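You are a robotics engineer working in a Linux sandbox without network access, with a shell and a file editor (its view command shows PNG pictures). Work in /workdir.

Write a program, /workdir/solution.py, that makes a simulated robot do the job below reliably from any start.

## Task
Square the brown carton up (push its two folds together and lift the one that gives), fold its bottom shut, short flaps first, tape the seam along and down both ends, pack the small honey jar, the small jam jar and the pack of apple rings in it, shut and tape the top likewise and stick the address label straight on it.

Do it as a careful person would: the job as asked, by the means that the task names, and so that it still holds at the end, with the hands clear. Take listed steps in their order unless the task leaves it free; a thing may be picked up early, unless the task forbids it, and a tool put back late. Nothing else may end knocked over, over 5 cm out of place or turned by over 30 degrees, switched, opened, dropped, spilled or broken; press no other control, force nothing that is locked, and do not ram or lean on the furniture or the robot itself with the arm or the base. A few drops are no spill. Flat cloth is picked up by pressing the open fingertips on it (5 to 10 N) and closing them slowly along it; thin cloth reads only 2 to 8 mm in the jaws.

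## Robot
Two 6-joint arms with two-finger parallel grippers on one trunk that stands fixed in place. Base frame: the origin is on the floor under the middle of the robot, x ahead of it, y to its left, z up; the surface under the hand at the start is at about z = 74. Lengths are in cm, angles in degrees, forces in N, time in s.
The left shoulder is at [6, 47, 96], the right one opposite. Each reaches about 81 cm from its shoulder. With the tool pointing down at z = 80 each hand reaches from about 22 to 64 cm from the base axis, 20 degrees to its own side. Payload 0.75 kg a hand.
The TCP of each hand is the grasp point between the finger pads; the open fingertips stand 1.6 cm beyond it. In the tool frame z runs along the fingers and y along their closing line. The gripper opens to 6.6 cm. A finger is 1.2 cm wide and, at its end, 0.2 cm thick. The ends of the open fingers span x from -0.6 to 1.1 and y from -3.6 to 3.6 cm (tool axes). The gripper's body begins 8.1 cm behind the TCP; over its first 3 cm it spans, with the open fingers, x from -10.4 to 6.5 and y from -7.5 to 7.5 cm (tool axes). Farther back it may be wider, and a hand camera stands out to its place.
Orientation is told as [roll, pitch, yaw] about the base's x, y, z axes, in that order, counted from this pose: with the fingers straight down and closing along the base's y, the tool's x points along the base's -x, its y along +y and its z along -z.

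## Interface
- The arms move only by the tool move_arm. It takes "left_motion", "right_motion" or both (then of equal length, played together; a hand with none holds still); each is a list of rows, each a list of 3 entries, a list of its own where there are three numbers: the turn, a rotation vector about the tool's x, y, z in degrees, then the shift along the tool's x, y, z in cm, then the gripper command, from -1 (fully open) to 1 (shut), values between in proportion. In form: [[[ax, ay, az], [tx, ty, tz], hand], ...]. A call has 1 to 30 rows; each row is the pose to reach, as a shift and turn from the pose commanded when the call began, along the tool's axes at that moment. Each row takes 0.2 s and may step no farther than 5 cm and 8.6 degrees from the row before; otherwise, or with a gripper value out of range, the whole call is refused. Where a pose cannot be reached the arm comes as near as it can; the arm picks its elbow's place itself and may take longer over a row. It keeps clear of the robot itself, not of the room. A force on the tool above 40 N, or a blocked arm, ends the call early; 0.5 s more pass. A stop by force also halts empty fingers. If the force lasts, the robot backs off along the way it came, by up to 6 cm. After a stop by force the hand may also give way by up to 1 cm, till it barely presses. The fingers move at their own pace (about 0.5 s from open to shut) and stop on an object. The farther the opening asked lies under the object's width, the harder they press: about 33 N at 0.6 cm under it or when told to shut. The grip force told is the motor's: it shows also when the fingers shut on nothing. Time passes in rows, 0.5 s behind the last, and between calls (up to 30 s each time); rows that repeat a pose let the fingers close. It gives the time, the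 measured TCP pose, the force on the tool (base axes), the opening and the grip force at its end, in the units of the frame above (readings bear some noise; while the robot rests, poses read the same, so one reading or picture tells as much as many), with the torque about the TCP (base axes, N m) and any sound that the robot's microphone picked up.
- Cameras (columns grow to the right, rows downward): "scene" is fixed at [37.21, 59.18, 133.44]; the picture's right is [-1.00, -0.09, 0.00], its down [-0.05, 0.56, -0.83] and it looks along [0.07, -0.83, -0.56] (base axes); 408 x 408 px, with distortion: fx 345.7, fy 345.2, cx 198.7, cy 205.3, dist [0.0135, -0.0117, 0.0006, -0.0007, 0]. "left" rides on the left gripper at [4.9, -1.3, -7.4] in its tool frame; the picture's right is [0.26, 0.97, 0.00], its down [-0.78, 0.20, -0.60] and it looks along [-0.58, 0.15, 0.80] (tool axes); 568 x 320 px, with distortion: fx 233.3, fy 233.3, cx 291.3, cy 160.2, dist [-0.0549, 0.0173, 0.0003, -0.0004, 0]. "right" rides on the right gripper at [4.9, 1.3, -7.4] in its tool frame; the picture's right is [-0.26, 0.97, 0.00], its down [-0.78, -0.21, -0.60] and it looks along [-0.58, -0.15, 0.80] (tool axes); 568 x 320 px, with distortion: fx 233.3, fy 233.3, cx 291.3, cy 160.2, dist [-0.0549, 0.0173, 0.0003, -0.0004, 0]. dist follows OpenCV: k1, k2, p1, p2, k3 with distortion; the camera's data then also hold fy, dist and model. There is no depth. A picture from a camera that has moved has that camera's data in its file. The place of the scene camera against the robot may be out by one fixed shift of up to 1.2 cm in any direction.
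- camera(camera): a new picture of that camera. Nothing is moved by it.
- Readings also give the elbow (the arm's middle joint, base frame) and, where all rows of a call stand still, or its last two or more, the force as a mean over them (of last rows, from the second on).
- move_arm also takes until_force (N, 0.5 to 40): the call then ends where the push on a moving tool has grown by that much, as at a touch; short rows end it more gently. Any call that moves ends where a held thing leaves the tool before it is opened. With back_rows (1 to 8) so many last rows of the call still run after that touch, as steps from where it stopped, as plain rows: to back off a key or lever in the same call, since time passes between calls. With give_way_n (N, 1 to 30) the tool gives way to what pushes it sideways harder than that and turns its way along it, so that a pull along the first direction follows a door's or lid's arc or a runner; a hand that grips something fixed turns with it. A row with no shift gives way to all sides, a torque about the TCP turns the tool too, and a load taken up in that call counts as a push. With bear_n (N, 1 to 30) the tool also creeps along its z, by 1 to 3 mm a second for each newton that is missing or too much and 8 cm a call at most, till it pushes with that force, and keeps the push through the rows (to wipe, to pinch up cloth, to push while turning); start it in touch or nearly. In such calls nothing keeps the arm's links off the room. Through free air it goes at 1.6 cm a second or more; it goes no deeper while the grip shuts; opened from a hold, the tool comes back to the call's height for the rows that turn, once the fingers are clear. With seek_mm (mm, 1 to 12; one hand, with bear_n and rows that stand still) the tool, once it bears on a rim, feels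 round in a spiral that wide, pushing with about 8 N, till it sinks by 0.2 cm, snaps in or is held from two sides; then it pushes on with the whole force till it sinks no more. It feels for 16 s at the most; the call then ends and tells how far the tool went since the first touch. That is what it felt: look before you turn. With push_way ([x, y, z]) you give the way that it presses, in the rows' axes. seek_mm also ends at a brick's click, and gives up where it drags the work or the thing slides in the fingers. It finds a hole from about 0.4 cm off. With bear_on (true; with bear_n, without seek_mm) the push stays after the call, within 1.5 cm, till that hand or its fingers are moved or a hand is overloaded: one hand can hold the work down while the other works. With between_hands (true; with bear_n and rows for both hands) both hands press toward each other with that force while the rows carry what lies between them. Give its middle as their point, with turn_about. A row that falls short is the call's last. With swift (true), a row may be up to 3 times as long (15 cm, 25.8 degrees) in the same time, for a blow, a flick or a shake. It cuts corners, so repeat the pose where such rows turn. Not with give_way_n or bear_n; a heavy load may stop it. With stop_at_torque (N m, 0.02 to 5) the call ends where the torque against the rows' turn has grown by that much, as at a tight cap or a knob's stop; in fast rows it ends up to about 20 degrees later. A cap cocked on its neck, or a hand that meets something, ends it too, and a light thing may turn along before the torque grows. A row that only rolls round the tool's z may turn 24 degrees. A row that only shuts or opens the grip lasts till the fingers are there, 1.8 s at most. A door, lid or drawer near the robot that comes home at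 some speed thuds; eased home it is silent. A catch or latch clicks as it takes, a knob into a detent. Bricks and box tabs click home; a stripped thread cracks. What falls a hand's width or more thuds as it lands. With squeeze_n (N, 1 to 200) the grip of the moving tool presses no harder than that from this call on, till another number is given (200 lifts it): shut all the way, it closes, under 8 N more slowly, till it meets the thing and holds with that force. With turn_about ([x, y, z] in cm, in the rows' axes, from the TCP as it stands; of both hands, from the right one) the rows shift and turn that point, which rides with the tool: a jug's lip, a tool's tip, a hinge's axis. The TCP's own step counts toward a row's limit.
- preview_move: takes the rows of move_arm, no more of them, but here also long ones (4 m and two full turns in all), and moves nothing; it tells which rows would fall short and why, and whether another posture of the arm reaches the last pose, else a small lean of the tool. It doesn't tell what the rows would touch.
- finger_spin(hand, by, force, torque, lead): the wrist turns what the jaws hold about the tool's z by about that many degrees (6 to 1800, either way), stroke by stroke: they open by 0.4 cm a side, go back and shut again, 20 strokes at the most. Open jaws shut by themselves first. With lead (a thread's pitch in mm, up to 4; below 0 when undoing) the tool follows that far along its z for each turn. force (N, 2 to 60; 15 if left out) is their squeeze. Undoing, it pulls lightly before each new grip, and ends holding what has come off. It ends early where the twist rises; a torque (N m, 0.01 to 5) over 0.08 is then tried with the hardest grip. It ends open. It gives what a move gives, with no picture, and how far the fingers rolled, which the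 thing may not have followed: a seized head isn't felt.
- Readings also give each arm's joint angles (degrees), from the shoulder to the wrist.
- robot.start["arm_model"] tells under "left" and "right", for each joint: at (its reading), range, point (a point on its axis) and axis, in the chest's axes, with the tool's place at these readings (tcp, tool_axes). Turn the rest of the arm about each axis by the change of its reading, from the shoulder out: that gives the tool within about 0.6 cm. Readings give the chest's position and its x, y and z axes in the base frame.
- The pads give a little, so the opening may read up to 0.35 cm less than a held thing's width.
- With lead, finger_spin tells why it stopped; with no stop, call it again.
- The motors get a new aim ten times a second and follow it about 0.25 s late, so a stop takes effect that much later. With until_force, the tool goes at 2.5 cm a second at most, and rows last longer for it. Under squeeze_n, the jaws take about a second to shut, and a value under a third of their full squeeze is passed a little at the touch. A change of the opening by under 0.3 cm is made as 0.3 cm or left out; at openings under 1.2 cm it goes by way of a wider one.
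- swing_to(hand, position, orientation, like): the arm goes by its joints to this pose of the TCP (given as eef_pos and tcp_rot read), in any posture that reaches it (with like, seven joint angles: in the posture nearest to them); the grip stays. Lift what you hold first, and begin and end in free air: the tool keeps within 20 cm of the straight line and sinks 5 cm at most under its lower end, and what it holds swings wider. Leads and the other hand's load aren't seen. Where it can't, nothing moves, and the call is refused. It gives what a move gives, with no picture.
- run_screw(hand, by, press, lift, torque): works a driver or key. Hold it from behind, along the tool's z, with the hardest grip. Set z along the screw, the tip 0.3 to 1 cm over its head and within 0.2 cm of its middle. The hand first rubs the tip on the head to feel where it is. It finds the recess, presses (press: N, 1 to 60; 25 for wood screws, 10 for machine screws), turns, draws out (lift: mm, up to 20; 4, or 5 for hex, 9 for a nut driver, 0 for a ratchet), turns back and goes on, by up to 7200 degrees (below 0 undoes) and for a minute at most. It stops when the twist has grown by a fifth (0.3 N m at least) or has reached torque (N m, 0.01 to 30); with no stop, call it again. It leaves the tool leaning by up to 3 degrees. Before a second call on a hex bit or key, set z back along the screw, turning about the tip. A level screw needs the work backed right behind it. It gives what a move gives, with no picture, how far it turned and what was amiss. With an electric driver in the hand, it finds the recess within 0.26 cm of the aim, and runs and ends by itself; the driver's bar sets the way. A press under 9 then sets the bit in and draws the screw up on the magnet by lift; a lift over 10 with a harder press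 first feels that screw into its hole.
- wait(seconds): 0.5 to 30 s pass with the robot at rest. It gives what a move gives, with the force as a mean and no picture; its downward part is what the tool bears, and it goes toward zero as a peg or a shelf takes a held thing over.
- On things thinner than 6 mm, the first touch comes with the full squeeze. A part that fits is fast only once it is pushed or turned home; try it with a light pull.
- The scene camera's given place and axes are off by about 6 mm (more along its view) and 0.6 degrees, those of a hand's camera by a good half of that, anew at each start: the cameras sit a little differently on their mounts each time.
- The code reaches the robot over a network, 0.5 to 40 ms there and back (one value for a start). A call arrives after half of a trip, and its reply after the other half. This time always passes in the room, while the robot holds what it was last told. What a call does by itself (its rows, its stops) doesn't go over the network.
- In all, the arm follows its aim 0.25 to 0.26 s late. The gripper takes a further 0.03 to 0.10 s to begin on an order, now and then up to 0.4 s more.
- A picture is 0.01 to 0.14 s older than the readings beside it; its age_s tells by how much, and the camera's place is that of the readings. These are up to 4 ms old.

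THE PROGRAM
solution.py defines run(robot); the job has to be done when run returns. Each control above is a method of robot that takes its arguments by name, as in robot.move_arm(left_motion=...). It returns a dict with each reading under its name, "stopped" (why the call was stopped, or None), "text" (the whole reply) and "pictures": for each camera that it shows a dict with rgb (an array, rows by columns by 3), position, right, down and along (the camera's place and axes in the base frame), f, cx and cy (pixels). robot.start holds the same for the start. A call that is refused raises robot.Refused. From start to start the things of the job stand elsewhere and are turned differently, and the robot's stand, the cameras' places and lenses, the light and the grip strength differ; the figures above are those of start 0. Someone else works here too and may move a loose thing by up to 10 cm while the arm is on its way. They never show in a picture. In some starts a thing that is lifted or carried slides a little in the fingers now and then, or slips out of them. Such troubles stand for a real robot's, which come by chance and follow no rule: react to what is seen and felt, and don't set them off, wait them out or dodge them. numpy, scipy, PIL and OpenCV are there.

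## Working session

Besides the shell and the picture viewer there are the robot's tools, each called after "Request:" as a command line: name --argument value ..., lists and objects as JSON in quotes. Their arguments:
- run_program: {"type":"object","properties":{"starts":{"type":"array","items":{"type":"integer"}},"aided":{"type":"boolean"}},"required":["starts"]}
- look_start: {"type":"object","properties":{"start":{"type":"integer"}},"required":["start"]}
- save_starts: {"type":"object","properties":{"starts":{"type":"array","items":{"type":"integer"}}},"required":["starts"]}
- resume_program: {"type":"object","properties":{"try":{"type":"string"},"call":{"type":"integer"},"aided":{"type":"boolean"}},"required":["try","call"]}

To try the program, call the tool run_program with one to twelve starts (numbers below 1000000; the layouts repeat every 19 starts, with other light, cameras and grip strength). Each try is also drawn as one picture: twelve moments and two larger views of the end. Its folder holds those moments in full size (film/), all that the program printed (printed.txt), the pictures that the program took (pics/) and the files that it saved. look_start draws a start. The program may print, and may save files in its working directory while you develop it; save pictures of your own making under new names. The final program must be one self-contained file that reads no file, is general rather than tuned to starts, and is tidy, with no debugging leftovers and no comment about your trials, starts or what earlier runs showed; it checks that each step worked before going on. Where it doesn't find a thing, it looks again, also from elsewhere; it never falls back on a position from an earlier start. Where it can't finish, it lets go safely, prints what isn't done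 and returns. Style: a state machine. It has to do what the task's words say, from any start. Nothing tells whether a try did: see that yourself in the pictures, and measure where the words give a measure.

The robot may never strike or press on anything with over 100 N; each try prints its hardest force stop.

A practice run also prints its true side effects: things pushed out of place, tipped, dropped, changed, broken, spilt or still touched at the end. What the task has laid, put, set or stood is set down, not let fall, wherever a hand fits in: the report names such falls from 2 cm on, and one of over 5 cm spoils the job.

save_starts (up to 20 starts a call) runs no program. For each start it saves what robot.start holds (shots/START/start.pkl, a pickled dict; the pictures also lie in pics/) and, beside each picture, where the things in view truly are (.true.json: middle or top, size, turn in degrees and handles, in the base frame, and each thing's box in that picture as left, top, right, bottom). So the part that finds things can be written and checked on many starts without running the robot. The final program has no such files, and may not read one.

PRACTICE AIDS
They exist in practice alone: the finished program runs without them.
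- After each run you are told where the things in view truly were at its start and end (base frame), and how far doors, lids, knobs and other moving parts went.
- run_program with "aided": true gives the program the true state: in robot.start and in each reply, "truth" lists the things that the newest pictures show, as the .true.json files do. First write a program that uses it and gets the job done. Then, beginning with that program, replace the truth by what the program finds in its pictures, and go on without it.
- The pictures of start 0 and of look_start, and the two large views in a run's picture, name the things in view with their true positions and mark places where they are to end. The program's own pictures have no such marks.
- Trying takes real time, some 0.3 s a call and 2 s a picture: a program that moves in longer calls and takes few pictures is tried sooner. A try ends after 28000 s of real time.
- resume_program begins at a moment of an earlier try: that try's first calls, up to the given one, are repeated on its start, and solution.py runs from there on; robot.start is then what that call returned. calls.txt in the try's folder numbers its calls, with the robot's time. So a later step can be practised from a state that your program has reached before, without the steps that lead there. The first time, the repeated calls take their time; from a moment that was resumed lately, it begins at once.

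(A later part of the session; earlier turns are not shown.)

Request:
run_program --starts '[452,453,454,455,456,457,458,459,460,461,462,463]'

```text
start 452: the program ran to its end; ended at 1181 s after 764 calls; force stops 0; side effects: none; picture: runs/091_start452/film.png
truly, at the start (base frame, cm): brown carton middle [40.4, -7.7, 74.2], turned -78.0 degrees; small honey jar middle [31.3, 22.5, 78.2], turned 41.0 degrees; brown carton inside top [36.3, -8.6, 81.3], turned -78.0 degrees; small jam jar middle [36.1, 17.0, 78.2], turned 41.0 degrees; pack of apple rings middle [41.0, 11.4, 78.3], turned 41.0 degrees; address label middle [52.4, 13.3, 81.5], turned -80.0 degrees; farm goods board middle [36.1, 17.0, 74.4], turned 41.0 degrees; brown carton left bottom flap middle [31.9, -6.4, 74.8], turned to 0.0 degrees (shut 90.0, open 0.0); brown carton front bottom flap middle [32.2, -9.5, 74.2], turned to 0.0 degrees (shut 90.0, open 0.0); brown carton left wall middle [39.8, -4.8, 74.8], turned to 2.0 degrees (shut 90.0, open 0.0); label feeder middle [55.9, 13.9, 77.7], turned -80.0 degrees; brown carton back bottom flap middle [35.1, -23.2, 75.1], turned to 0.0 degrees (shut 90.0, open 0.0); brown carton left top flap middle [47.6, -3.1, 74.8], turned to 0.0 degrees (shut 90.0, open 0.0); brown carton back wall middle [43.3, -21.4, 75.1], turned to 178.0 degrees (shut 90.0, open 0.0); brown carton front top flap middle [48.6, -6.0, 74.2], turned to 0.0 degrees (shut 90.0, open 0.0); brown carton back top flap middle [51.5, -19.6, 75.1], turned to 0.0 degrees (shut 90.0, open 0.0)
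truly, at the end (base frame, cm): brown carton middle [44.6, -13.1, 79.0], turned -48.0 degrees; address label middle [41.9, -15.4, 84.0], turned -137.0 degrees; brown carton right top flap middle [43.7, -22.8, 83.4], turned to 90.0 degrees (shut 90.0, open 0.0); red tape gun middle [41.0, -46.5, 76.9], turned 16.0 degrees; brown carton back top flap middle [36.6, -20.3, 83.8], turned to 90.2 degrees (shut 90.0, open 0.0); brown carton right wall middle [46.1, -25.5, 79.0], turned to 89.6 degrees (shut 90.0, open 0.0); brown carton back wall middle [34.0, -22.7, 79.0], turned to 90.4 degrees (shut 90.0, open 0.0); brown carton front top flap middle [42.0, -15.5, 83.8], turned to 90.3 degrees (shut 90.0, open 0.0); brown carton left top flap middle [34.9, -13.0, 83.4], turned to 90.0 degrees (shut 90.0, open 0.0); brown carton left wall middle [32.5, -10.3, 79.0], turned to 89.6 degrees (shut 90.0, open 0.0)
truly, parts that move: brown carton left bottom flap turns from 90 (shut) to 0 (open) degrees: 0 at the start, -0.1 to 99.9 on the way, 89.8 at the end; brown carton front bottom flap turns from 90 (shut) to 0 (open) degrees: 0 at the start, 0 to 90.4 on the way, 90.2 at the end; brown carton left wall turns from 90 (shut) to 0 (open) degrees: 2 at the start, 2 to 135 on the way, 89.6 at the end; brown carton back bottom flap turns from 90 (shut) to 0 (open) degrees: 0 at the start, -2 to 90.4 on the way, 90 at the end; brown carton left top flap turns from 90 (shut) to 0 (open) degrees: 0 at the start, -1.4 to 102 on the way, 90 at the end; brown carton back wall turns from 90 (shut) to 0 (open) degrees: 178 at the start, 45 to 178 on the way, 90.4 at the end; brown carton front top flap turns from 90 (shut) to 0 (open) degrees: 0 at the start, -1 to 90.4 on the way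, 90.3 at the end; brown carton back top flap turns from 90 (shut) to 0 (open) degrees: 0 at the start, -0.1 to 90.4 on the way, 90.2 at the end
put_in: the honey jar had to be looked for anew
The label lies 0 degrees off the seam's direction.

start 453: the program ran to its end; ended at 1295 s after 833 calls; force stops 1, the hardest at 40 N; side effects: none; picture: runs/091_start453/film.png
truly, at the start (base frame, cm): brown carton middle [45.6, -17.1, 74.2], turned -91.0 degrees; small honey jar middle [36.3, 13.1, 78.2], turned -11.0 degrees; brown carton inside top [41.3, -17.1, 81.3], turned -91.0 degrees; small jam jar middle [34.9, 6.0, 78.2], turned -11.0 degrees; pack of apple rings middle [33.4, -1.3, 78.3], turned -11.0 degrees; address label middle [49.5, 7.3, 81.5], turned -78.0 degrees; brown carton back bottom flap middle [37.0, -31.0, 75.1], turned to 0.0 degrees (shut 90.0, open 0.0); farm goods board middle [34.9, 6.0, 74.4], turned -11.0 degrees; brown carton front bottom flap middle [37.2, -17.0, 74.2], turned to 0.0 degrees (shut 90.0, open 0.0); brown carton left bottom flap middle [37.6, -14.0, 74.8], turned to 0.0 degrees (shut 90.0, open 0.0); brown carton back wall middle [45.4, -31.1, 75.1], turned to 178.0 degrees (shut 90.0, open 0.0); brown carton left wall middle [45.6, -14.1, 74.8], turned to 2.0 degrees (shut 90.0, open 0.0); label feeder middle [52.9, 8.1, 77.7], turned -78.0 degrees; brown carton back top flap middle [53.7, -31.2, 75.1], turned to 0.0 degrees (shut 90.0, open 0.0); brown carton left top flap middle [53.6, -14.2, 74.8], turned to 0.0 degrees (shut 90.0, open 0.0); brown carton front top flap middle [53.9, -17.2, 74.2], turned to 0.0 degrees (shut 90.0, open 0.0)
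truly, at the end (base frame, cm): brown carton middle [43.1, -15.0, 79.0], turned -46.0 degrees; address label middle [40.2, -17.7, 84.0], turned -136.0 degrees; brown carton right top flap middle [42.6, -24.8, 83.4], turned to 90.0 degrees (shut 90.0, open 0.0); brown carton back top flap middle [35.4, -22.6, 83.8], turned to 90.2 degrees (shut 90.0, open 0.0); brown carton right wall middle [45.1, -27.3, 79.0], turned to 89.6 degrees (shut 90.0, open 0.0); brown carton front top flap middle [40.5, -17.5, 83.8], turned to 90.3 degrees (shut 90.0, open 0.0); brown carton back wall middle [32.9, -25.1, 79.0], turned to 90.4 degrees (shut 90.0, open 0.0); red tape gun middle [44.2, -53.4, 76.9], turned 15.0 degrees; brown carton left top flap middle [33.4, -15.3, 83.4], turned to 90.0 degrees (shut 90.0, open 0.0); brown carton left wall middle [30.8, -12.8, 79.0], turned to 89.6 degrees (shut 90.0, open 0.0); label feeder middle [52.9, 8.1, 77.7], turned -78.0 degrees
truly, parts that move: brown carton back bottom flap turns from 90 (shut) to 0 (open) degrees: 0 at the start, -1.5 to 90.3 on the way, 90.2 at the end; brown carton front bottom flap turns from 90 (shut) to 0 (open) degrees: 0 at the start, 0 to 90.3 on the way, 90 at the end; brown carton left bottom flap turns from 90 (shut) to 0 (open) degrees: 0 at the start, 0 to 100.9 on the way, 89.7 at the end; brown carton back wall turns from 90 (shut) to 0 (open) degrees: 178 at the start, 45 to 178 on the way, 90.4 at the end; brown carton left wall turns from 90 (shut) to 0 (open) degrees: 2 at the start, 2 to 135 on the way, 89.6 at the end; brown carton back top flap turns from 90 (shut) to 0 (open) degrees: 0 at the start, 0 to 90.4 on the way, 90.2 at the end; brown carton left top flap turns from 90 (shut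) to 0 (open) degrees: 0 at the start, -1.2 to 101.3 on the way, 90 at the end; brown carton front top flap turns from 90 (shut) to 0 (open) degrees: 0 at the start, -0.3 to 90.4 on the way, 90.3 at the end
The label lies 0 degrees off the seam's direction.

start 454: the program ran to its end; ended at 1174 s after 751 calls; force stops 1, the hardest at 43 N; side effects: none; picture: runs/091_start454/film.png
truly, at the start (base frame, cm): small honey jar middle [44.7, 1.9, 78.2], turned -174.0 degrees; brown carton inside top [45.7, -21.2, 81.3], turned -85.0 degrees; small jam jar middle [44.0, 9.2, 78.2], turned -174.0 degrees; pack of apple rings middle [43.3, 16.6, 78.3], turned -174.0 degrees; address label middle [60.8, 9.0, 81.5], turned -95.0 degrees; brown carton left bottom flap middle [41.7, -18.6, 74.8], turned to 0.0 degrees (shut 90.0, open 0.0); brown carton front bottom flap middle [41.6, -21.6, 74.2], turned to 0.0 degrees (shut 90.0, open 0.0); brown carton back bottom flap middle [42.9, -35.5, 75.1], turned to 0.0 degrees (shut 90.0, open 0.0); brown carton left wall middle [49.6, -17.8, 74.8], turned to 2.0 degrees (shut 90.0, open 0.0); farm goods board middle [44.0, 9.2, 74.4], turned -174.0 degrees; brown carton back wall middle [51.2, -34.8, 75.1], turned to 178.0 degrees (shut 90.0, open 0.0); brown carton left top flap middle [57.6, -17.1, 74.8], turned to 0.0 degrees (shut 90.0, open 0.0); brown carton front top flap middle [58.2, -20.0, 74.2], turned to 0.0 degrees (shut 90.0, open 0.0); brown carton back top flap middle [59.6, -34.0, 75.1], turned to 0.0 degrees (shut 90.0, open 0.0); red tape gun middle [48.4, -51.7, 76.9], turned 7.0 degrees
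truly, at the end (base frame, cm): brown carton middle [45.0, -13.1, 79.0], turned -50.0 degrees; address label middle [42.1, -15.5, 84.0], turned -139.0 degrees; farm goods board middle [44.0, 9.2, 74.4], turned -174.0 degrees; brown carton back top flap middle [36.8, -20.1, 83.8], turned to 90.2 degrees (shut 90.0, open 0.0); brown carton right top flap middle [43.8, -22.8, 83.4], turned to 89.9 degrees (shut 90.0, open 0.0); label feeder middle [64.3, 8.7, 77.7], turned -95.0 degrees; brown carton back wall middle [34.1, -22.4, 79.0], turned to 90.5 degrees (shut 90.0, open 0.0); red tape gun middle [48.3, -51.8, 76.9], turned 7.0 degrees; brown carton right wall middle [46.0, -25.6, 79.0], turned to 89.5 degrees (shut 90.0, open 0.0); brown carton left top flap middle [35.3, -12.6, 83.4], turned to 89.9 degrees (shut 90.0, open 0.0); brown carton front top flap middle [42.3, -15.4, 83.8], turned to 90.3 degrees (shut 90.0, open 0.0); brown carton left wall middle [33.0, -9.9, 79.0], turned to 89.5 degrees (shut 90.0, open 0.0)
truly, parts that move: brown carton left bottom flap turns from 90 (shut) to 0 (open) degrees: 0 at the start, 0 to 100 on the way, 89.7 at the end; brown carton front bottom flap turns from 90 (shut) to 0 (open) degrees: 0 at the start, 0 to 90.4 on the way, 90 at the end; brown carton back bottom flap turns from 90 (shut) to 0 (open) degrees: 0 at the start, -1.5 to 90.3 on the way, 90.2 at the end; brown carton left wall turns from 90 (shut) to 0 (open) degrees: 2 at the start, 2 to 135 on the way, 89.5 at the end; brown carton back wall turns from 90 (shut) to 0 (open) degrees: 178 at the start, 45 to 178 on the way, 90.5 at the end; brown carton left top flap turns from 90 (shut) to 0 (open) degrees: 0 at the start, -1.5 to 99.3 on the way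, 89.9 at the end; brown carton front top flap turns from 90 (shut) to 0 (open) degrees: 0 at the start, -0.9 to 90.4 on the way, 90.3 at the end; brown carton back top flap turns from 90 (shut) to 0 (open) degrees: 0 at the start, -0.4 to 90.4 on the way, 90.2 at the end
The label lies 1 degrees off the seam's direction.

start 455: the program ran to its end; ended at 1156 s after 737 calls; force stops 0; side effects: none; picture: runs/091_start455/film.png
truly, at the start (base frame, cm): brown carton middle [45.4, -8.2, 74.2], turned -89.0 degrees; small honey jar middle [47.6, 20.8, 78.2], turned -74.0 degrees; brown carton inside top [41.2, -8.2, 81.3], turned -89.0 degrees; small jam jar middle [40.6, 18.8, 78.2], turned -74.0 degrees; pack of apple rings middle [33.5, 16.8, 78.3], turned -74.0 degrees; address label middle [57.8, 16.5, 81.5], turned -90.0 degrees; brown carton left bottom flap middle [37.3, -5.2, 74.8], turned to 0.0 degrees (shut 90.0, open 0.0); brown carton front bottom flap middle [37.0, -8.3, 74.2], turned to 0.0 degrees (shut 90.0, open 0.0); farm goods board middle [40.6, 18.8, 74.4], turned -74.0 degrees; brown carton left wall middle [45.3, -5.2, 74.8], turned to 2.0 degrees (shut 90.0, open 0.0); brown carton back bottom flap middle [37.1, -22.2, 75.1], turned to 0.0 degrees (shut 90.0, open 0.0); brown carton right bottom flap middle [37.5, -25.3, 74.4], turned to -0.0 degrees (shut 90.0, open 0.0); brown carton back wall middle [45.5, -22.2, 75.1], turned to 178.0 degrees (shut 90.0, open 0.0); brown carton left top flap middle [53.3, -5.1, 74.8], turned to 0.0 degrees (shut 90.0, open 0.0); brown carton front top flap middle [53.8, -8.1, 74.2], turned to 0.0 degrees (shut 90.0, open 0.0); brown carton right wall middle [45.5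, -25.2, 74.4], turned to 2.0 degrees (shut 90.0, open 0.0)
truly, at the end (base frame, cm): brown carton middle [45.4, -13.1, 79.0], turned -49.0 degrees; address label middle [42.3, -15.9, 84.0], turned -139.0 degrees; farm goods board middle [40.6, 18.8, 74.4], turned -74.0 degrees; label feeder middle [61.3, 16.5, 77.7], turned -90.0 degrees; brown carton left top flap middle [35.7, -12.8, 83.4], turned to 89.9 degrees (shut 90.0, open 0.0); brown carton front top flap middle [42.7, -15.4, 83.8], turned to 90.3 degrees (shut 90.0, open 0.0); brown carton left wall middle [33.3, -10.1, 79.0], turned to 89.6 degrees (shut 90.0, open 0.0); brown carton right top flap middle [44.3, -22.8, 83.4], turned to 89.9 degrees (shut 90.0, open 0.0); brown carton back top flap middle [37.3, -20.2, 83.8], turned to 90.2 degrees (shut 90.0, open 0.0); red tape gun middle [46.2, -42.0, 76.9], turned -10.0 degrees; brown carton right wall middle [46.7, -25.5, 79.0], turned to 89.6 degrees (shut 90.0, open 0.0)
truly, parts that move: brown carton left bottom flap turns from 90 (shut) to 0 (open) degrees: 0 at the start, -0.2 to 102.1 on the way, 89.7 at the end; brown carton front bottom flap turns from 90 (shut) to 0 (open) degrees: 0 at the start, 0 to 90.4 on the way, 90 at the end; brown carton left wall turns from 90 (shut) to 0 (open) degrees: 2 at the start, 2 to 135 on the way, 89.6 at the end; brown carton back bottom flap turns from 90 (shut) to 0 (open) degrees: 0 at the start, -1.7 to 90.4 on the way, 90 at the end; brown carton right bottom flap turns from 90 (shut) to 0 (open) degrees: -0 at the start, -0.2 to 104.6 on the way, 89.7 at the end; brown carton back wall turns from 90 (shut) to 0 (open) degrees: 178 at the start, 45 to 178 on the way, 90.4 at the end; brown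 carton left top flap turns from 90 (shut) to 0 (open) degrees: 0 at the start, -2.3 to 102.5 on the way, 89.9 at the end; brown carton front top flap turns from 90 (shut) to 0 (open) degrees: 0 at the start, -0.7 to 90.4 on the way, 90.3 at the end
The label lies 0 degrees off the seam's direction.

start 456: the program ran to its end; ended at 1191 s after 759 calls; force stops 0; side effects: none; picture: runs/091_start456/film.png
truly, at the start (base frame, cm): small honey jar middle [46.4, 12.6, 78.2], turned -84.0 degrees; brown carton inside top [46.1, -10.3, 81.3], turned -120.0 degrees; small jam jar middle [39.1, 11.8, 78.2], turned -84.0 degrees; pack of apple rings middle [31.8, 11.1, 78.3], turned -84.0 degrees; address label middle [58.0, 11.1, 81.5], turned -87.0 degrees; farm goods board middle [39.1, 11.8, 74.4], turned -84.0 degrees; brown carton back bottom flap middle [35.5, -20.3, 75.1], turned to 0.0 degrees (shut 90.0, open 0.0); brown carton right bottom flap middle [34.3, -23.1, 74.4], turned to -0.0 degrees (shut 90.0, open 0.0); brown carton front bottom flap middle [42.5, -8.2, 74.2], turned to 0.0 degrees (shut 90.0, open 0.0); brown carton left bottom flap middle [44.3, -5.8, 74.8], turned to 0.0 degrees (shut 90.0, open 0.0); brown carton back wall middle [42.8, -24.5, 75.1], turned to 178.0 degrees (shut 90.0, open 0.0); brown carton right wall middle [41.2, -27.1, 74.4], turned to 2.0 degrees (shut 90.0, open 0.0); brown carton left wall middle [51.2, -9.8, 74.8], turned to 2.0 degrees (shut 90.0, open 0.0); brown carton back top flap middle [50.0, -28.7, 75.1], turned to 0.0 degrees (shut 90.0, open 0.0); brown carton right top flap middle [48.2, -31.1, 74.4], turned to -0.0 degrees (shut 90.0, open 0.0); label feeder middle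 [61.5, 11.3, 77.7], turned -87.0 degrees
truly, at the end (base frame, cm): brown carton middle [44.7, -13.1, 79.0], turned -49.0 degrees; address label middle [41.6, -15.7, 84.0], turned -137.0 degrees; farm goods board middle [39.2, 11.9, 74.4], turned -84.0 degrees; label feeder middle [61.5, 11.3, 77.7], turned -87.0 degrees; brown carton left top flap middle [35.0, -12.9, 83.4], turned to 89.9 degrees (shut 90.0, open 0.0); brown carton front top flap middle [42.0, -15.4, 83.8], turned to 90.3 degrees (shut 90.0, open 0.0); brown carton left wall middle [32.7, -10.2, 79.0], turned to 89.5 degrees (shut 90.0, open 0.0); brown carton back top flap middle [36.7, -20.3, 83.8], turned to 90.2 degrees (shut 90.0, open 0.0); brown carton right top flap middle [43.7, -22.9, 83.4], turned to 89.9 degrees (shut 90.0, open 0.0); red tape gun middle [44.0, -48.1, 76.9], turned 6.0 degrees; brown carton right wall middle [46.0, -25.5, 79.0], turned to 89.5 degrees (shut 90.0, open 0.0)
truly, parts that move: brown carton back bottom flap turns from 90 (shut) to 0 (open) degrees: 0 at the start, -8.1 to 90.3 on the way, 90 at the end; brown carton right bottom flap turns from 90 (shut) to 0 (open) degrees: -0 at the start, -0.3 to 100.4 on the way, 89.7 at the end; brown carton front bottom flap turns from 90 (shut) to 0 (open) degrees: 0 at the start, 0 to 90.4 on the way, 90 at the end; brown carton left bottom flap turns from 90 (shut) to 0 (open) degrees: 0 at the start, -0.1 to 99.4 on the way, 89.7 at the end; brown carton back wall turns from 90 (shut) to 0 (open) degrees: 178 at the start, 45 to 178 on the way, 90.5 at the end; brown carton right wall turns from 90 (shut) to 0 (open) degrees: 2 at the start, 2 to 135 on the way, 89.5 at the end; brown carton left wall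 turns from 90 (shut) to 0 (open) degrees: 2 at the start, 2 to 135 on the way, 89.5 at the end; brown carton back top flap turns from 90 (shut) to 0 (open) degrees: 0 at the start, -0.5 to 90.4 on the way, 90.2 at the end
The label lies 2 degrees off the seam's direction.

start 457: the program ran to its end; ended at 1157 s after 734 calls; force stops 1, the hardest at 45 N; side effects: none; picture: runs/091_start457/film.png
truly, at the start (base frame, cm): brown carton middle [49.2, -13.9, 74.2], turned -112.0 degrees; small honey jar middle [34.6, 4.4, 78.2], turned -168.0 degrees; brown carton inside top [45.3, -12.3, 81.3], turned -112.0 degrees; small jam jar middle [33.1, 11.5, 78.2], turned -168.0 degrees; pack of apple rings middle [31.5, 18.7, 78.3], turned -168.0 degrees; address label middle [53.9, 9.0, 81.5], turned -63.0 degrees; farm goods board middle [33.1, 11.5, 74.4], turned -168.0 degrees; brown carton back bottom flap middle [36.2, -23.7, 75.1], turned to 0.0 degrees (shut 90.0, open 0.0); brown carton back wall middle [43.9, -26.8, 75.1], turned to 178.0 degrees (shut 90.0, open 0.0); brown carton front bottom flap middle [41.5, -10.7, 74.2], turned to 0.0 degrees (shut 90.0, open 0.0); brown carton left bottom flap middle [43.0, -8.1, 74.8], turned to 0.0 degrees (shut 90.0, open 0.0); label feeder middle [57.0, 10.6, 77.7], turned -63.0 degrees; brown carton left wall middle [50.4, -11.1, 74.8], turned to 2.0 degrees (shut 90.0, open 0.0); brown carton back top flap middle [51.7, -30.0, 75.1], turned to 0.0 degrees (shut 90.0, open 0.0); brown carton front top flap middle [57.0, -17.1, 74.2], turned to 0.0 degrees (shut 90.0, open 0.0); brown carton left top flap middle [57.8, -14.1, 74.8], turned to 0.0 degrees (shut 90.0, open 0.0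)
truly, at the end (base frame, cm): brown carton middle [44.1, -14.3, 79.0], turned -49.0 degrees; address label middle [41.2, -16.8, 84.0], turned -137.0 degrees; brown carton right top flap middle [43.0, -24.0, 83.4], turned to 90.0 degrees (shut 90.0, open 0.0); brown carton back top flap middle [35.9, -21.4, 83.8], turned to 90.2 degrees (shut 90.0, open 0.0); red tape gun middle [44.2, -46.2, 76.9], turned 4.0 degrees; brown carton right wall middle [45.3, -26.7, 79.0], turned to 89.6 degrees (shut 90.0, open 0.0); brown carton front top flap middle [41.4, -16.6, 83.8], turned to 90.3 degrees (shut 90.0, open 0.0); brown carton back wall middle [33.2, -23.7, 79.0], turned to 90.4 degrees (shut 90.0, open 0.0); brown carton left top flap middle [34.3, -14.0, 83.4], turned to 90.0 degrees (shut 90.0, open 0.0); brown carton left wall middle [32.0, -11.3, 79.0], turned to 89.6 degrees (shut 90.0, open 0.0)
truly, parts that move: brown carton back bottom flap turns from 90 (shut) to 0 (open) degrees: 0 at the start, -1.5 to 90.4 on the way, 90.2 at the end; brown carton back wall turns from 90 (shut) to 0 (open) degrees: 178 at the start, 45 to 178 on the way, 90.4 at the end; brown carton front bottom flap turns from 90 (shut) to 0 (open) degrees: 0 at the start, 0 to 90.4 on the way, 90.2 at the end; brown carton left bottom flap turns from 90 (shut) to 0 (open) degrees: 0 at the start, -0.1 to 102 on the way, 89.8 at the end; brown carton left wall turns from 90 (shut) to 0 (open) degrees: 2 at the start, 2 to 135 on the way, 89.6 at the end; brown carton back top flap turns from 90 (shut) to 0 (open) degrees: 0 at the start, -1.1 to 90.4 on the way, 90.2 at the end; brown carton front top flap turns from 90 (shut) to 0 (open) degrees: 0 at the start, -0.2 to 90.4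 on the way, 90.3 at the end; brown carton left top flap turns from 90 (shut) to 0 (open) degrees: 0 at the start, -2.1 to 101 on the way, 90 at the end
The label lies 2 degrees off the seam's direction.

start 458: the program ran to its end; ended at 1306 s after 852 calls; force stops 1, the hardest at 45 N; side effects: none; picture: runs/091_start458/film.png
truly, at the start (base frame, cm): small honey jar middle [46.8, 2.5, 78.2], turned -99.0 degrees; brown carton inside top [46.1, -19.0, 81.3], turned -117.0 degrees; small jam jar middle [39.6, 3.7, 78.2], turned -99.0 degrees; pack of apple rings middle [32.3, 4.8, 78.3], turned -99.0 degrees; address label middle [56.6, -0.7, 81.5], turned -88.0 degrees; brown carton back bottom flap middle [35.9, -29.5, 75.1], turned to 0.0 degrees (shut 90.0, open 0.0); brown carton right bottom flap middle [34.9, -32.4, 74.4], turned to -0.0 degrees (shut 90.0, open 0.0); brown carton front bottom flap middle [42.4, -17.1, 74.2], turned to 0.0 degrees (shut 90.0, open 0.0); brown carton left bottom flap middle [44.1, -14.6, 74.8], turned to 0.0 degrees (shut 90.0, open 0.0); brown carton back wall middle [43.4, -33.4, 75.1], turned to 178.0 degrees (shut 90.0, open 0.0); brown carton right wall middle [42.0, -36.1, 74.4], turned to 2.0 degrees (shut 90.0, open 0.0); brown carton left wall middle [51.2, -18.3, 74.8], turned to 2.0 degrees (shut 90.0, open 0.0); farm goods board middle [39.6, 3.7, 74.4], turned -99.0 degrees; brown carton back top flap middle [50.8, -37.2, 75.1], turned to 0.0 degrees (shut 90.0, open 0.0); brown carton right top flap middle [49.1, -39.7, 74.4], turned to -0.0 degrees (shut 90.0, open 0.0); brown carton front top flap middle [57.2, -24.8, 74.2], turned to 0.0 degrees (shut 90.0, open 0.0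)
truly, at the end (base frame, cm): brown carton middle [48.2, -14.5, 79.0], turned -58.0 degrees; small honey jar middle [35.3, -4.6, 76.4], turned 90.0 degrees; address label middle [45.0, -16.5, 84.0], turned -147.0 degrees; farm goods board middle [39.5, 3.6, 74.4], turned -99.0 degrees; label feeder middle [60.1, -0.6, 77.7], turned -88.0 degrees; brown carton left top flap middle [38.6, -12.7, 83.4], turned to 89.9 degrees (shut 90.0, open 0.0); brown carton back top flap middle [39.0, -20.2, 83.8], turned to 90.1 degrees (shut 90.0, open 0.0); brown carton left wall middle [36.7, -9.6, 79.0], turned to 89.7 degrees (shut 90.0, open 0.0); brown carton right top flap middle [45.5, -23.9, 83.4], turned to 89.9 degrees (shut 90.0, open 0.0); brown carton front top flap middle [45.1, -16.4, 83.8], turned to 90.2 degrees (shut 90.0, open 0.0)
truly, parts that move: brown carton back bottom flap turns from 90 (shut) to 0 (open) degrees: 0 at the start, -1.4 to 90.3 on the way, 90.1 at the end; brown carton right bottom flap turns from 90 (shut) to 0 (open) degrees: -0 at the start, -0.1 to 104.6 on the way, 89.8 at the end; brown carton front bottom flap turns from 90 (shut) to 0 (open) degrees: 0 at the start, 0 to 90.4 on the way, 90 at the end; brown carton left bottom flap turns from 90 (shut) to 0 (open) degrees: 0 at the start, -0.1 to 100.8 on the way, 89.7 at the end; brown carton back wall turns from 90 (shut) to 0 (open) degrees: 178 at the start, 45 to 178 on the way, 90.3 at the end; brown carton right wall turns from 90 (shut) to 0 (open) degrees: 2 at the start, 2 to 135 on the way, 89.7 at the end; brown carton left wall turns from 90 (shut) to 0 (open) degrees: 2 at the start, 2 to 135 on the way, 89.7 at the end; brown carton back top flap turns from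 90 (shut) to 0 (open) degrees: 0 at the start, 0 to 90.4 on the way, 90.1 at the end
put_in: stopped in row 6 (right hand): the held thing left the tool; the commanded pose is now the measured one
check_label: the label is not on the carton
The label lies 1 degrees off the seam's direction.

start 459: the program ran to its end; ended at 2269 s after 1339 calls; force stops 0; side effects: none; picture: runs/091_start459/film.png
truly, at the start (base frame, cm): small honey jar middle [30.9, 12.2, 78.2], turned 116.0 degrees; brown carton inside top [45.8, -7.8, 81.3], turned -93.0 degrees; small jam jar middle [37.4, 15.3, 78.2], turned 116.0 degrees; pack of apple rings middle [44.1, 18.5, 78.3], turned 116.0 degrees; address label middle [56.6, 13.9, 81.5], turned -65.0 degrees; brown carton back bottom flap middle [40.8, -21.5, 75.1], turned to 0.0 degrees (shut 90.0, open 0.0); farm goods board middle [37.4, 15.3, 74.4], turned 116.0 degrees; brown carton front bottom flap middle [41.7, -7.6, 74.2], turned to 0.0 degrees (shut 90.0, open 0.0); brown carton left bottom flap middle [42.2, -4.6, 74.8], turned to 0.0 degrees (shut 90.0, open 0.0); brown carton right bottom flap middle [41.0, -24.6, 74.4], turned to -0.0 degrees (shut 90.0, open 0.0); brown carton back wall middle [49.2, -22.0, 75.1], turned to 178.0 degrees (shut 90.0, open 0.0); brown carton left wall middle [50.2, -5.0, 74.8], turned to 2.0 degrees (shut 90.0, open 0.0); brown carton right wall middle [49.0, -25.0, 74.4], turned to 2.0 degrees (shut 90.0, open 0.0); brown carton back top flap middle [57.6, -22.5, 75.1], turned to 0.0 degrees (shut 90.0, open 0.0); label feeder middle [59.7, 15.4, 77.7], turned -65.0 degrees; brown carton left top flap middle [58.2, -5.5, 74.8], turned to 0.0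 degrees (shut 90.0, open 0.0)
truly, at the end (base frame, cm): brown carton middle [45.0, -13.4, 79.0], turned -50.0 degrees; small honey jar middle [39.6, -12.1, 78.1], turned 83.0 degrees; address label middle [56.6, 13.9, 81.5], turned -65.0 degrees; brown carton left top flap middle [35.3, -13.0, 83.6], turned to 87.1 degrees (shut 90.0, open 0.0); brown carton back top flap middle [36.1, -20.9, 86.0], turned to 51.8 degrees (shut 90.0, open 0.0); brown carton front top flap middle [42.8, -15.2, 86.0], turned to 51.8 degrees (shut 90.0, open 0.0); brown carton left wall middle [33.0, -10.2, 79.0], turned to 89.6 degrees (shut 90.0, open 0.0); brown carton right top flap middle [43.7, -23.2, 83.6], turned to 87.1 degrees (shut 90.0, open 0.0); brown carton back wall middle [34.0, -22.7, 79.0], turned to 90.4 degrees (shut 90.0, open 0.0); red tape gun middle [44.8, -43.3, 76.9], turned 17.0 degrees; brown carton right wall middle [46.0, -25.9, 79.0], turned to 89.6 degrees (shut 90.0, open 0.0); farm goods board middle [37.4, 15.4, 74.4], turned 116.0 degrees; label feeder middle [59.7, 15.4, 77.7], turned -65.0 degrees
truly, parts that move: brown carton back bottom flap turns from 90 (shut) to 0 (open) degrees: 0 at the start, -1.6 to 90.4 on the way, 90.2 at the end; brown carton front bottom flap turns from 90 (shut) to 0 (open) degrees: 0 at the start, 0 to 90.4 on the way, 90 at the end; brown carton left bottom flap turns from 90 (shut) to 0 (open) degrees: 0 at the start, -0.1 to 100.3 on the way, 89.7 at the end; brown carton right bottom flap turns from 90 (shut) to 0 (open) degrees: -0 at the start, -0.1 to 102.5 on the way, 89.7 at the end; brown carton back wall turns from 90 (shut) to 0 (open) degrees: 178 at the start, 45 to 178 on the way, 90.4 at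 the end; brown carton left wall turns from 90 (shut) to 0 (open) degrees: 2 at the start, 2 to 135 on the way, 89.6 at the end; brown carton right wall turns from 90 (shut) to 0 (open) degrees: 2 at the start, 2 to 135 on the way, 89.6 at the end; brown carton back top flap turns from 90 (shut) to 0 (open) degrees: 0 at the start, -1.1 to 90.4 on the way, 51.8 at the end
tape: no tape is heard to unwind
tape: no tape is heard to unwind
tape: no tape is heard to unwind
return_gun: stopped in row 3 (right hand): the held thing left the tool; the commanded pose is now the measured one
take_gun: stopped in row 10 (right hand): the held thing left the tool; the commanded pose is now the measured one
tape: no tape is heard to unwind
tape: no tape is heard to unwind
return_gun: stopped in row 5 (right hand): the held thing left the tool; the commanded pose is now the measured one
tape: no tape is heard to unwind
tape: no tape is heard to unwind
tape: no tape is heard to unwind
return_gun: tried too often
Not finished: its top is not taped shut; the label is not stuck on

start 460: the program ran to its end; ended at 1278 s after 831 calls; force stops 1, the hardest at 40 N; side effects: none; picture: runs/091_start460/film.png
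truly, at the start (base frame, cm): small honey jar middle [41.3, 23.2, 78.2], turned 1.0 degrees; brown carton inside top [41.8, -6.4, 81.3], turned -80.0 degrees; small jam jar middle [41.4, 15.9, 78.2], turned 1.0 degrees; pack of apple rings middle [41.5, 8.5, 78.3], turned 1.0 degrees; address label middle [52.6, 16.1, 81.5], turned -87.0 degrees; farm goods board middle [41.4, 15.9, 74.4], turned 1.0 degrees; label feeder middle [56.1, 16.3, 77.7], turned -87.0 degrees; brown carton left bottom flap middle [37.6, -4.1, 74.8], turned to 0.0 degrees (shut 90.0, open 0.0); brown carton front bottom flap middle [37.7, -7.1, 74.2], turned to 0.0 degrees (shut 90.0, open 0.0); brown carton back bottom flap middle [40.0, -20.9, 75.1], turned to 0.0 degrees (shut 90.0, open 0.0); brown carton left wall middle [45.5, -2.8, 74.8], turned to 2.0 degrees (shut 90.0, open 0.0); brown carton right bottom flap middle [40.9, -23.8, 74.4], turned to -0.0 degrees (shut 90.0, open 0.0); brown carton left top flap middle [53.3, -1.4, 74.8], turned to 0.0 degrees (shut 90.0, open 0.0); brown carton back wall middle [48.3, -19.5, 75.1], turned to 178.0 degrees (shut 90.0, open 0.0); brown carton front top flap middle [54.2, -4.3, 74.2], turned to 0.0 degrees (shut 90.0, open 0.0); red tape gun middle [42.4, -37.7, 76.9], turned 19.0 degrees
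truly, at the end (base frame, cm): brown carton middle [46.1, -12.2, 79.0], turned -49.0 degrees; address label middle [43.3, -15.0, 84.0], turned -140.0 degrees; label feeder middle [56.1, 16.3, 77.7], turned -87.0 degrees; farm goods board middle [41.4, 15.9, 74.4], turned 1.0 degrees; brown carton left top flap middle [36.4, -11.9, 83.4], turned to 89.9 degrees (shut 90.0, open 0.0); brown carton right top flap middle [45.0, -22.0, 83.4], turned to 89.9 degrees (shut 90.0, open 0.0); brown carton back top flap middle [37.9, -19.4, 83.8], turned to 90.2 degrees (shut 90.0, open 0.0); brown carton front top flap middle [43.4, -14.6, 83.8], turned to 90.3 degrees (shut 90.0, open 0.0); brown carton left wall middle [34.0, -9.3, 79.0], turned to 89.6 degrees (shut 90.0, open 0.0); red tape gun middle [42.5, -38.9, 76.9], turned 21.0 degrees
truly, parts that move: brown carton left bottom flap turns from 90 (shut) to 0 (open) degrees: 0 at the start, -0.1 to 104.2 on the way, 89.7 at the end; brown carton front bottom flap turns from 90 (shut) to 0 (open) degrees: 0 at the start, 0 to 90.4 on the way, 90 at the end; brown carton back bottom flap turns from 90 (shut) to 0 (open) degrees: 0 at the start, -1.5 to 90.3 on the way, 90 at the end; brown carton left wall turns from 90 (shut) to 0 (open) degrees: 2 at the start, 2 to 135 on the way, 89.6 at the end; brown carton right bottom flap turns from 90 (shut) to 0 (open) degrees: -0 at the start, -0.1 to 103.3 on the way, 89.8 at the end; brown carton left top flap turns from 90 (shut) to 0 (open) degrees: 0 at the start, -0.6 to 102.1 on the way, 89.9 at the end; brown carton back wall turns from 90 (shut) to 0 (open) degrees: 178 at the start, 45 to 178 on the way, 90.4 at the end; brown carton front top flap turns from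 90 (shut) to 0 (open) degrees: 0 at the start, -1 to 90.3 on the way, 90.3 at the end
The label lies 0 degrees off the seam's direction.

start 461: the program ran to its end; ended at 1226 s after 781 calls; force stops 1, the hardest at 41 N; side effects: none; picture: runs/091_start461/film.png
truly, at the start (base frame, cm): small honey jar middle [51.8, 5.9, 78.2], turned -119.0 degrees; brown carton inside top [49.6, -19.5, 81.3], turned -92.0 degrees; small jam jar middle [45.5, 9.5, 78.2], turned -119.0 degrees; pack of apple rings middle [39.0, 13.1, 78.3], turned -119.0 degrees; address label middle [63.1, 9.8, 81.5], turned -111.0 degrees; brown carton left bottom flap middle [45.9, -16.3, 74.8], turned to 0.0 degrees (shut 90.0, open 0.0); brown carton front bottom flap middle [45.5, -19.3, 74.2], turned to 0.0 degrees (shut 90.0, open 0.0); brown carton back bottom flap middle [45.1, -33.3, 75.1], turned to 0.0 degrees (shut 90.0, open 0.0); brown carton left wall middle [53.9, -16.6, 74.8], turned to 2.0 degrees (shut 90.0, open 0.0); farm goods board middle [45.5, 9.5, 74.4], turned -119.0 degrees; brown carton back wall middle [53.5, -33.6, 75.1], turned to 178.0 degrees (shut 90.0, open 0.0); brown carton right wall middle [53.4, -36.6, 74.4], turned to 2.0 degrees (shut 90.0, open 0.0); brown carton left top flap middle [61.9, -16.8, 74.8], turned to 0.0 degrees (shut 90.0, open 0.0); brown carton front top flap middle [62.2, -19.8, 74.2], turned to 0.0 degrees (shut 90.0, open 0.0); brown carton back top flap middle [61.9, -33.8, 75.1], turned to 0.0 degrees (shut 90.0, open 0.0); label feeder middle [66.4, 8.5, 77.7], turned -111.0 degrees
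truly, at the end (base frame, cm): brown carton middle [45.3, -12.4, 79.0], turned -49.0 degrees; address label middle [42.3, -15.0, 84.0], turned -138.0 degrees; farm goods board middle [45.5, 9.5, 74.4], turned -119.0 degrees; label feeder middle [66.4, 8.5, 77.7], turned -111.0 degrees; brown carton right top flap middle [44.3, -22.2, 83.4], turned to 90.0 degrees (shut 90.0, open 0.0); brown carton left top flap middle [35.6, -12.2, 83.4], turned to 89.9 degrees (shut 90.0, open 0.0); brown carton back top flap middle [37.2, -19.6, 83.8], turned to 90.2 degrees (shut 90.0, open 0.0); brown carton front top flap middle [42.6, -14.8, 83.8], turned to 90.3 degrees (shut 90.0, open 0.0); brown carton left wall middle [33.2, -9.6, 79.0], turned to 89.6 degrees (shut 90.0, open 0.0); brown carton right wall middle [46.6, -24.9, 79.0], turned to 89.6 degrees (shut 90.0, open 0.0)
truly, parts that move: brown carton left bottom flap turns from 90 (shut) to 0 (open) degrees: 0 at the start, 0 to 101.4 on the way, 89.7 at the end; brown carton front bottom flap turns from 90 (shut) to 0 (open) degrees: 0 at the start, -0.7 to 90.4 on the way, 90 at the end; brown carton back bottom flap turns from 90 (shut) to 0 (open) degrees: 0 at the start, -1.5 to 90.3 on the way, 90 at the end; brown carton left wall turns from 90 (shut) to 0 (open) degrees: 2 at the start, 2 to 135 on the way, 89.6 at the end; brown carton back wall turns from 90 (shut) to 0 (open) degrees: 178 at the start, 45 to 178 on the way, 90.4 at the end; brown carton right wall turns from 90 (shut) to 0 (open) degrees: 2 at the start, 2 to 135 on the way, 89.6 at the end; brown carton left top flap turns from 90 (shut) to 0 (open) degrees: 0 at the start, -0.7 to 101.6 on the way, 89.9 at the end; brown carton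 front top flap turns from 90 (shut) to 0 (open) degrees: 0 at the start, -0.7 to 90.3 on the way, 90.3 at the end
The label lies 1 degrees off the seam's direction.

start 462: the program ran to its end; ended at 1163 s after 734 calls; force stops 0; side effects: none; picture: runs/091_start462/film.png
truly, at the start (base frame, cm): brown carton middle [45.3, -9.0, 74.2], turned -98.0 degrees; small honey jar middle [30.5, 23.9, 78.2], turned 7.0 degrees; brown carton inside top [41.1, -8.5, 81.3], turned -98.0 degrees; small jam jar middle [31.4, 16.7, 78.2], turned 7.0 degrees; pack of apple rings middle [32.3, 9.4, 78.3], turned 7.0 degrees; address label middle [57.7, 14.6, 81.5], turned -74.0 degrees; farm goods board middle [31.4, 16.7, 74.4], turned 7.0 degrees; brown carton left bottom flap middle [37.8, -5.0, 74.8], turned to 0.0 degrees (shut 90.0, open 0.0); brown carton front bottom flap middle [37.0, -7.9, 74.2], turned to 0.0 degrees (shut 90.0, open 0.0); brown carton back bottom flap middle [35.1, -21.8, 75.1], turned to 0.0 degrees (shut 90.0, open 0.0); brown carton left wall middle [45.7, -6.0, 74.8], turned to 2.0 degrees (shut 90.0, open 0.0); brown carton back wall middle [43.4, -22.9, 75.1], turned to 178.0 degrees (shut 90.0, open 0.0); label feeder middle [61.0, 15.5, 77.7], turned -74.0 degrees; brown carton left top flap middle [53.6, -7.1, 74.8], turned to 0.0 degrees (shut 90.0, open 0.0); brown carton front top flap middle [53.6, -10.2, 74.2], turned to 0.0 degrees (shut 90.0, open 0.0); brown carton back top flap middle [51.7, -24.0, 75.1], turned to 0.0 degrees (shut 90.0, open 0.0)
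truly, at the end (base frame, cm): brown carton middle [45.7, -12.6, 79.0], turned -49.0 degrees; address label middle [42.7, -15.4, 84.0], turned -138.0 degrees; brown carton right top flap middle [44.7, -22.4, 83.4], turned to 90.0 degrees (shut 90.0, open 0.0); red tape gun middle [43.7, -43.6, 76.9], turned 8.0 degrees; brown carton back top flap middle [37.6, -19.8, 83.8], turned to 90.2 degrees (shut 90.0, open 0.0); brown carton right wall middle [47.0, -25.0, 79.0], turned to 89.7 degrees (shut 90.0, open 0.0); brown carton back wall middle [34.9, -22.1, 79.0], turned to 90.3 degrees (shut 90.0, open 0.0); brown carton front top flap middle [43.0, -15.0, 83.8], turned to 90.3 degrees (shut 90.0, open 0.0); brown carton left top flap middle [36.0, -12.4, 83.4], turned to 90.0 degrees (shut 90.0, open 0.0); brown carton left wall middle [33.6, -9.7, 79.0], turned to 89.7 degrees (shut 90.0, open 0.0)
truly, parts that move: brown carton left bottom flap turns from 90 (shut) to 0 (open) degrees: 0 at the start, -0.1 to 99.9 on the way, 89.8 at the end; brown carton front bottom flap turns from 90 (shut) to 0 (open) degrees: 0 at the start, 0 to 90.4 on the way, 90.1 at the end; brown carton back bottom flap turns from 90 (shut) to 0 (open) degrees: 0 at the start, -1.5 to 90.4 on the way, 90.1 at the end; brown carton left wall turns from 90 (shut) to 0 (open) degrees: 2 at the start, 2 to 135 on the way, 89.7 at the end; brown carton back wall turns from 90 (shut) to 0 (open) degrees: 178 at the start, 45 to 178 on the way, 90.3 at the end; brown carton left top flap turns from 90 (shut) to 0 (open) degrees: 0 at the start, -0.9 to 99.3 on the way, 90 at the end; brown carton front top flap turns from 90 (shut) to 0 (open) degrees: 0 at the start, -0.4 to 90.4 on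 the way, 90.3 at the end; brown carton back top flap turns from 90 (shut) to 0 (open) degrees: 0 at the start, -0.5 to 90.4 on the way, 90.2 at the end
The label lies 1 degrees off the seam's direction.

start 463: the program ran to its end; ended at 1468 s after 945 calls; force stops 0; side effects: none; picture: runs/091_start463/film.png
truly, at the start (base frame, cm): brown carton middle [50.6, -15.6, 74.2], turned -70.0 degrees; small honey jar middle [45.3, 9.5, 78.2], turned -89.0 degrees; brown carton inside top [46.7, -17.1, 81.3], turned -70.0 degrees; small jam jar middle [38.0, 9.4, 78.2], turned -89.0 degrees; pack of apple rings middle [30.6, 9.3, 78.3], turned -89.0 degrees; address label middle [57.6, 8.6, 81.5], turned -89.0 degrees; brown carton left bottom flap middle [42.1, -15.5, 74.8], turned to 0.0 degrees (shut 90.0, open 0.0); brown carton front bottom flap middle [42.8, -18.5, 74.2], turned to 0.0 degrees (shut 90.0, open 0.0); brown carton left wall middle [49.6, -12.8, 74.8], turned to 2.0 degrees (shut 90.0, open 0.0); brown carton back bottom flap middle [47.6, -31.6, 75.1], turned to 0.0 degrees (shut 90.0, open 0.0); farm goods board middle [38.0, 9.4, 74.4], turned -89.0 degrees; brown carton back wall middle [55.5, -28.7, 75.1], turned to 178.0 degrees (shut 90.0, open 0.0); brown carton left top flap middle [57.1, -10.0, 74.8], turned to 0.0 degrees (shut 90.0, open 0.0); brown carton front top flap middle [58.5, -12.7, 74.2], turned to 0.0 degrees (shut 90.0, open 0.0); brown carton back top flap middle [63.3, -25.8, 75.1], turned to 0.0 degrees (shut 90.0, open 0.0); label feeder middle [61.1, 8.7, 77.7], turned -89.0 degrees
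truly, at the end (base frame, cm): brown carton middle [44.7, -13.0, 79.0], turned -50.0 degrees; address label middle [41.6, -15.5, 84.0], turned -140.0 degrees; brown carton right top flap middle [43.5, -22.7, 83.4], turned to 90.0 degrees (shut 90.0, open 0.0); brown carton back top flap middle [36.5, -20.0, 83.8], turned to 90.2 degrees (shut 90.0, open 0.0); brown carton right wall middle [45.9, -25.4, 79.0], turned to 89.7 degrees (shut 90.0, open 0.0); brown carton back wall middle [33.8, -22.3, 79.0], turned to 90.3 degrees (shut 90.0, open 0.0); brown carton front top flap middle [42.0, -15.3, 83.8], turned to 90.3 degrees (shut 90.0, open 0.0); red tape gun middle [43.2, -55.4, 76.9], turned 8.0 degrees; farm goods board middle [38.0, 9.3, 74.4], turned -89.0 degrees; brown carton left top flap middle [35.0, -12.6, 83.4], turned to 90.0 degrees (shut 90.0, open 0.0); label feeder middle [61.1, 8.7, 77.7], turned -89.0 degrees; brown carton left wall middle [32.6, -9.9, 79.0], turned to 89.7 degrees (shut 90.0, open 0.0)
truly, parts that move: brown carton left bottom flap turns from 90 (shut) to 0 (open) degrees: 0 at the start, -0.2 to 106.1 on the way, 89.8 at the end; brown carton front bottom flap turns from 90 (shut) to 0 (open) degrees: 0 at the start, 0 to 90.4 on the way, 90.2 at the end; brown carton left wall turns from 90 (shut) to 0 (open) degrees: 2 at the start, 2 to 135 on the way, 89.7 at the end; brown carton back bottom flap turns from 90 (shut) to 0 (open) degrees: 0 at the start, -1.5 to 90.4 on the way, 90 at the end; brown carton back wall turns from 90 (shut) to 0 (open) degrees: 178 at the start, 45 to 178 on the way, 90.3 at the end; brown carton left top flap turns from 90 (shut) to 0 (open) degrees: 0 at the start, -2.1 to 103.1 on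 the way, 90 at the end; brown carton front top flap turns from 90 (shut) to 0 (open) degrees: 0 at the start, -0.9 to 90.4 on the way, 90.3 at the end; brown carton back top flap turns from 90 (shut) to 0 (open) degrees: 0 at the start, -0.3 to 90.4 on the way, 90.2 at the end
return_gun: stopped in row 10 (right hand): the held thing left the tool; the commanded pose is now the measured one
hand_over: stopped in row 4 (left hand): the held thing left the tool; the commanded pose is now the measured one
The label lies 0 degrees off the seam's direction.
```

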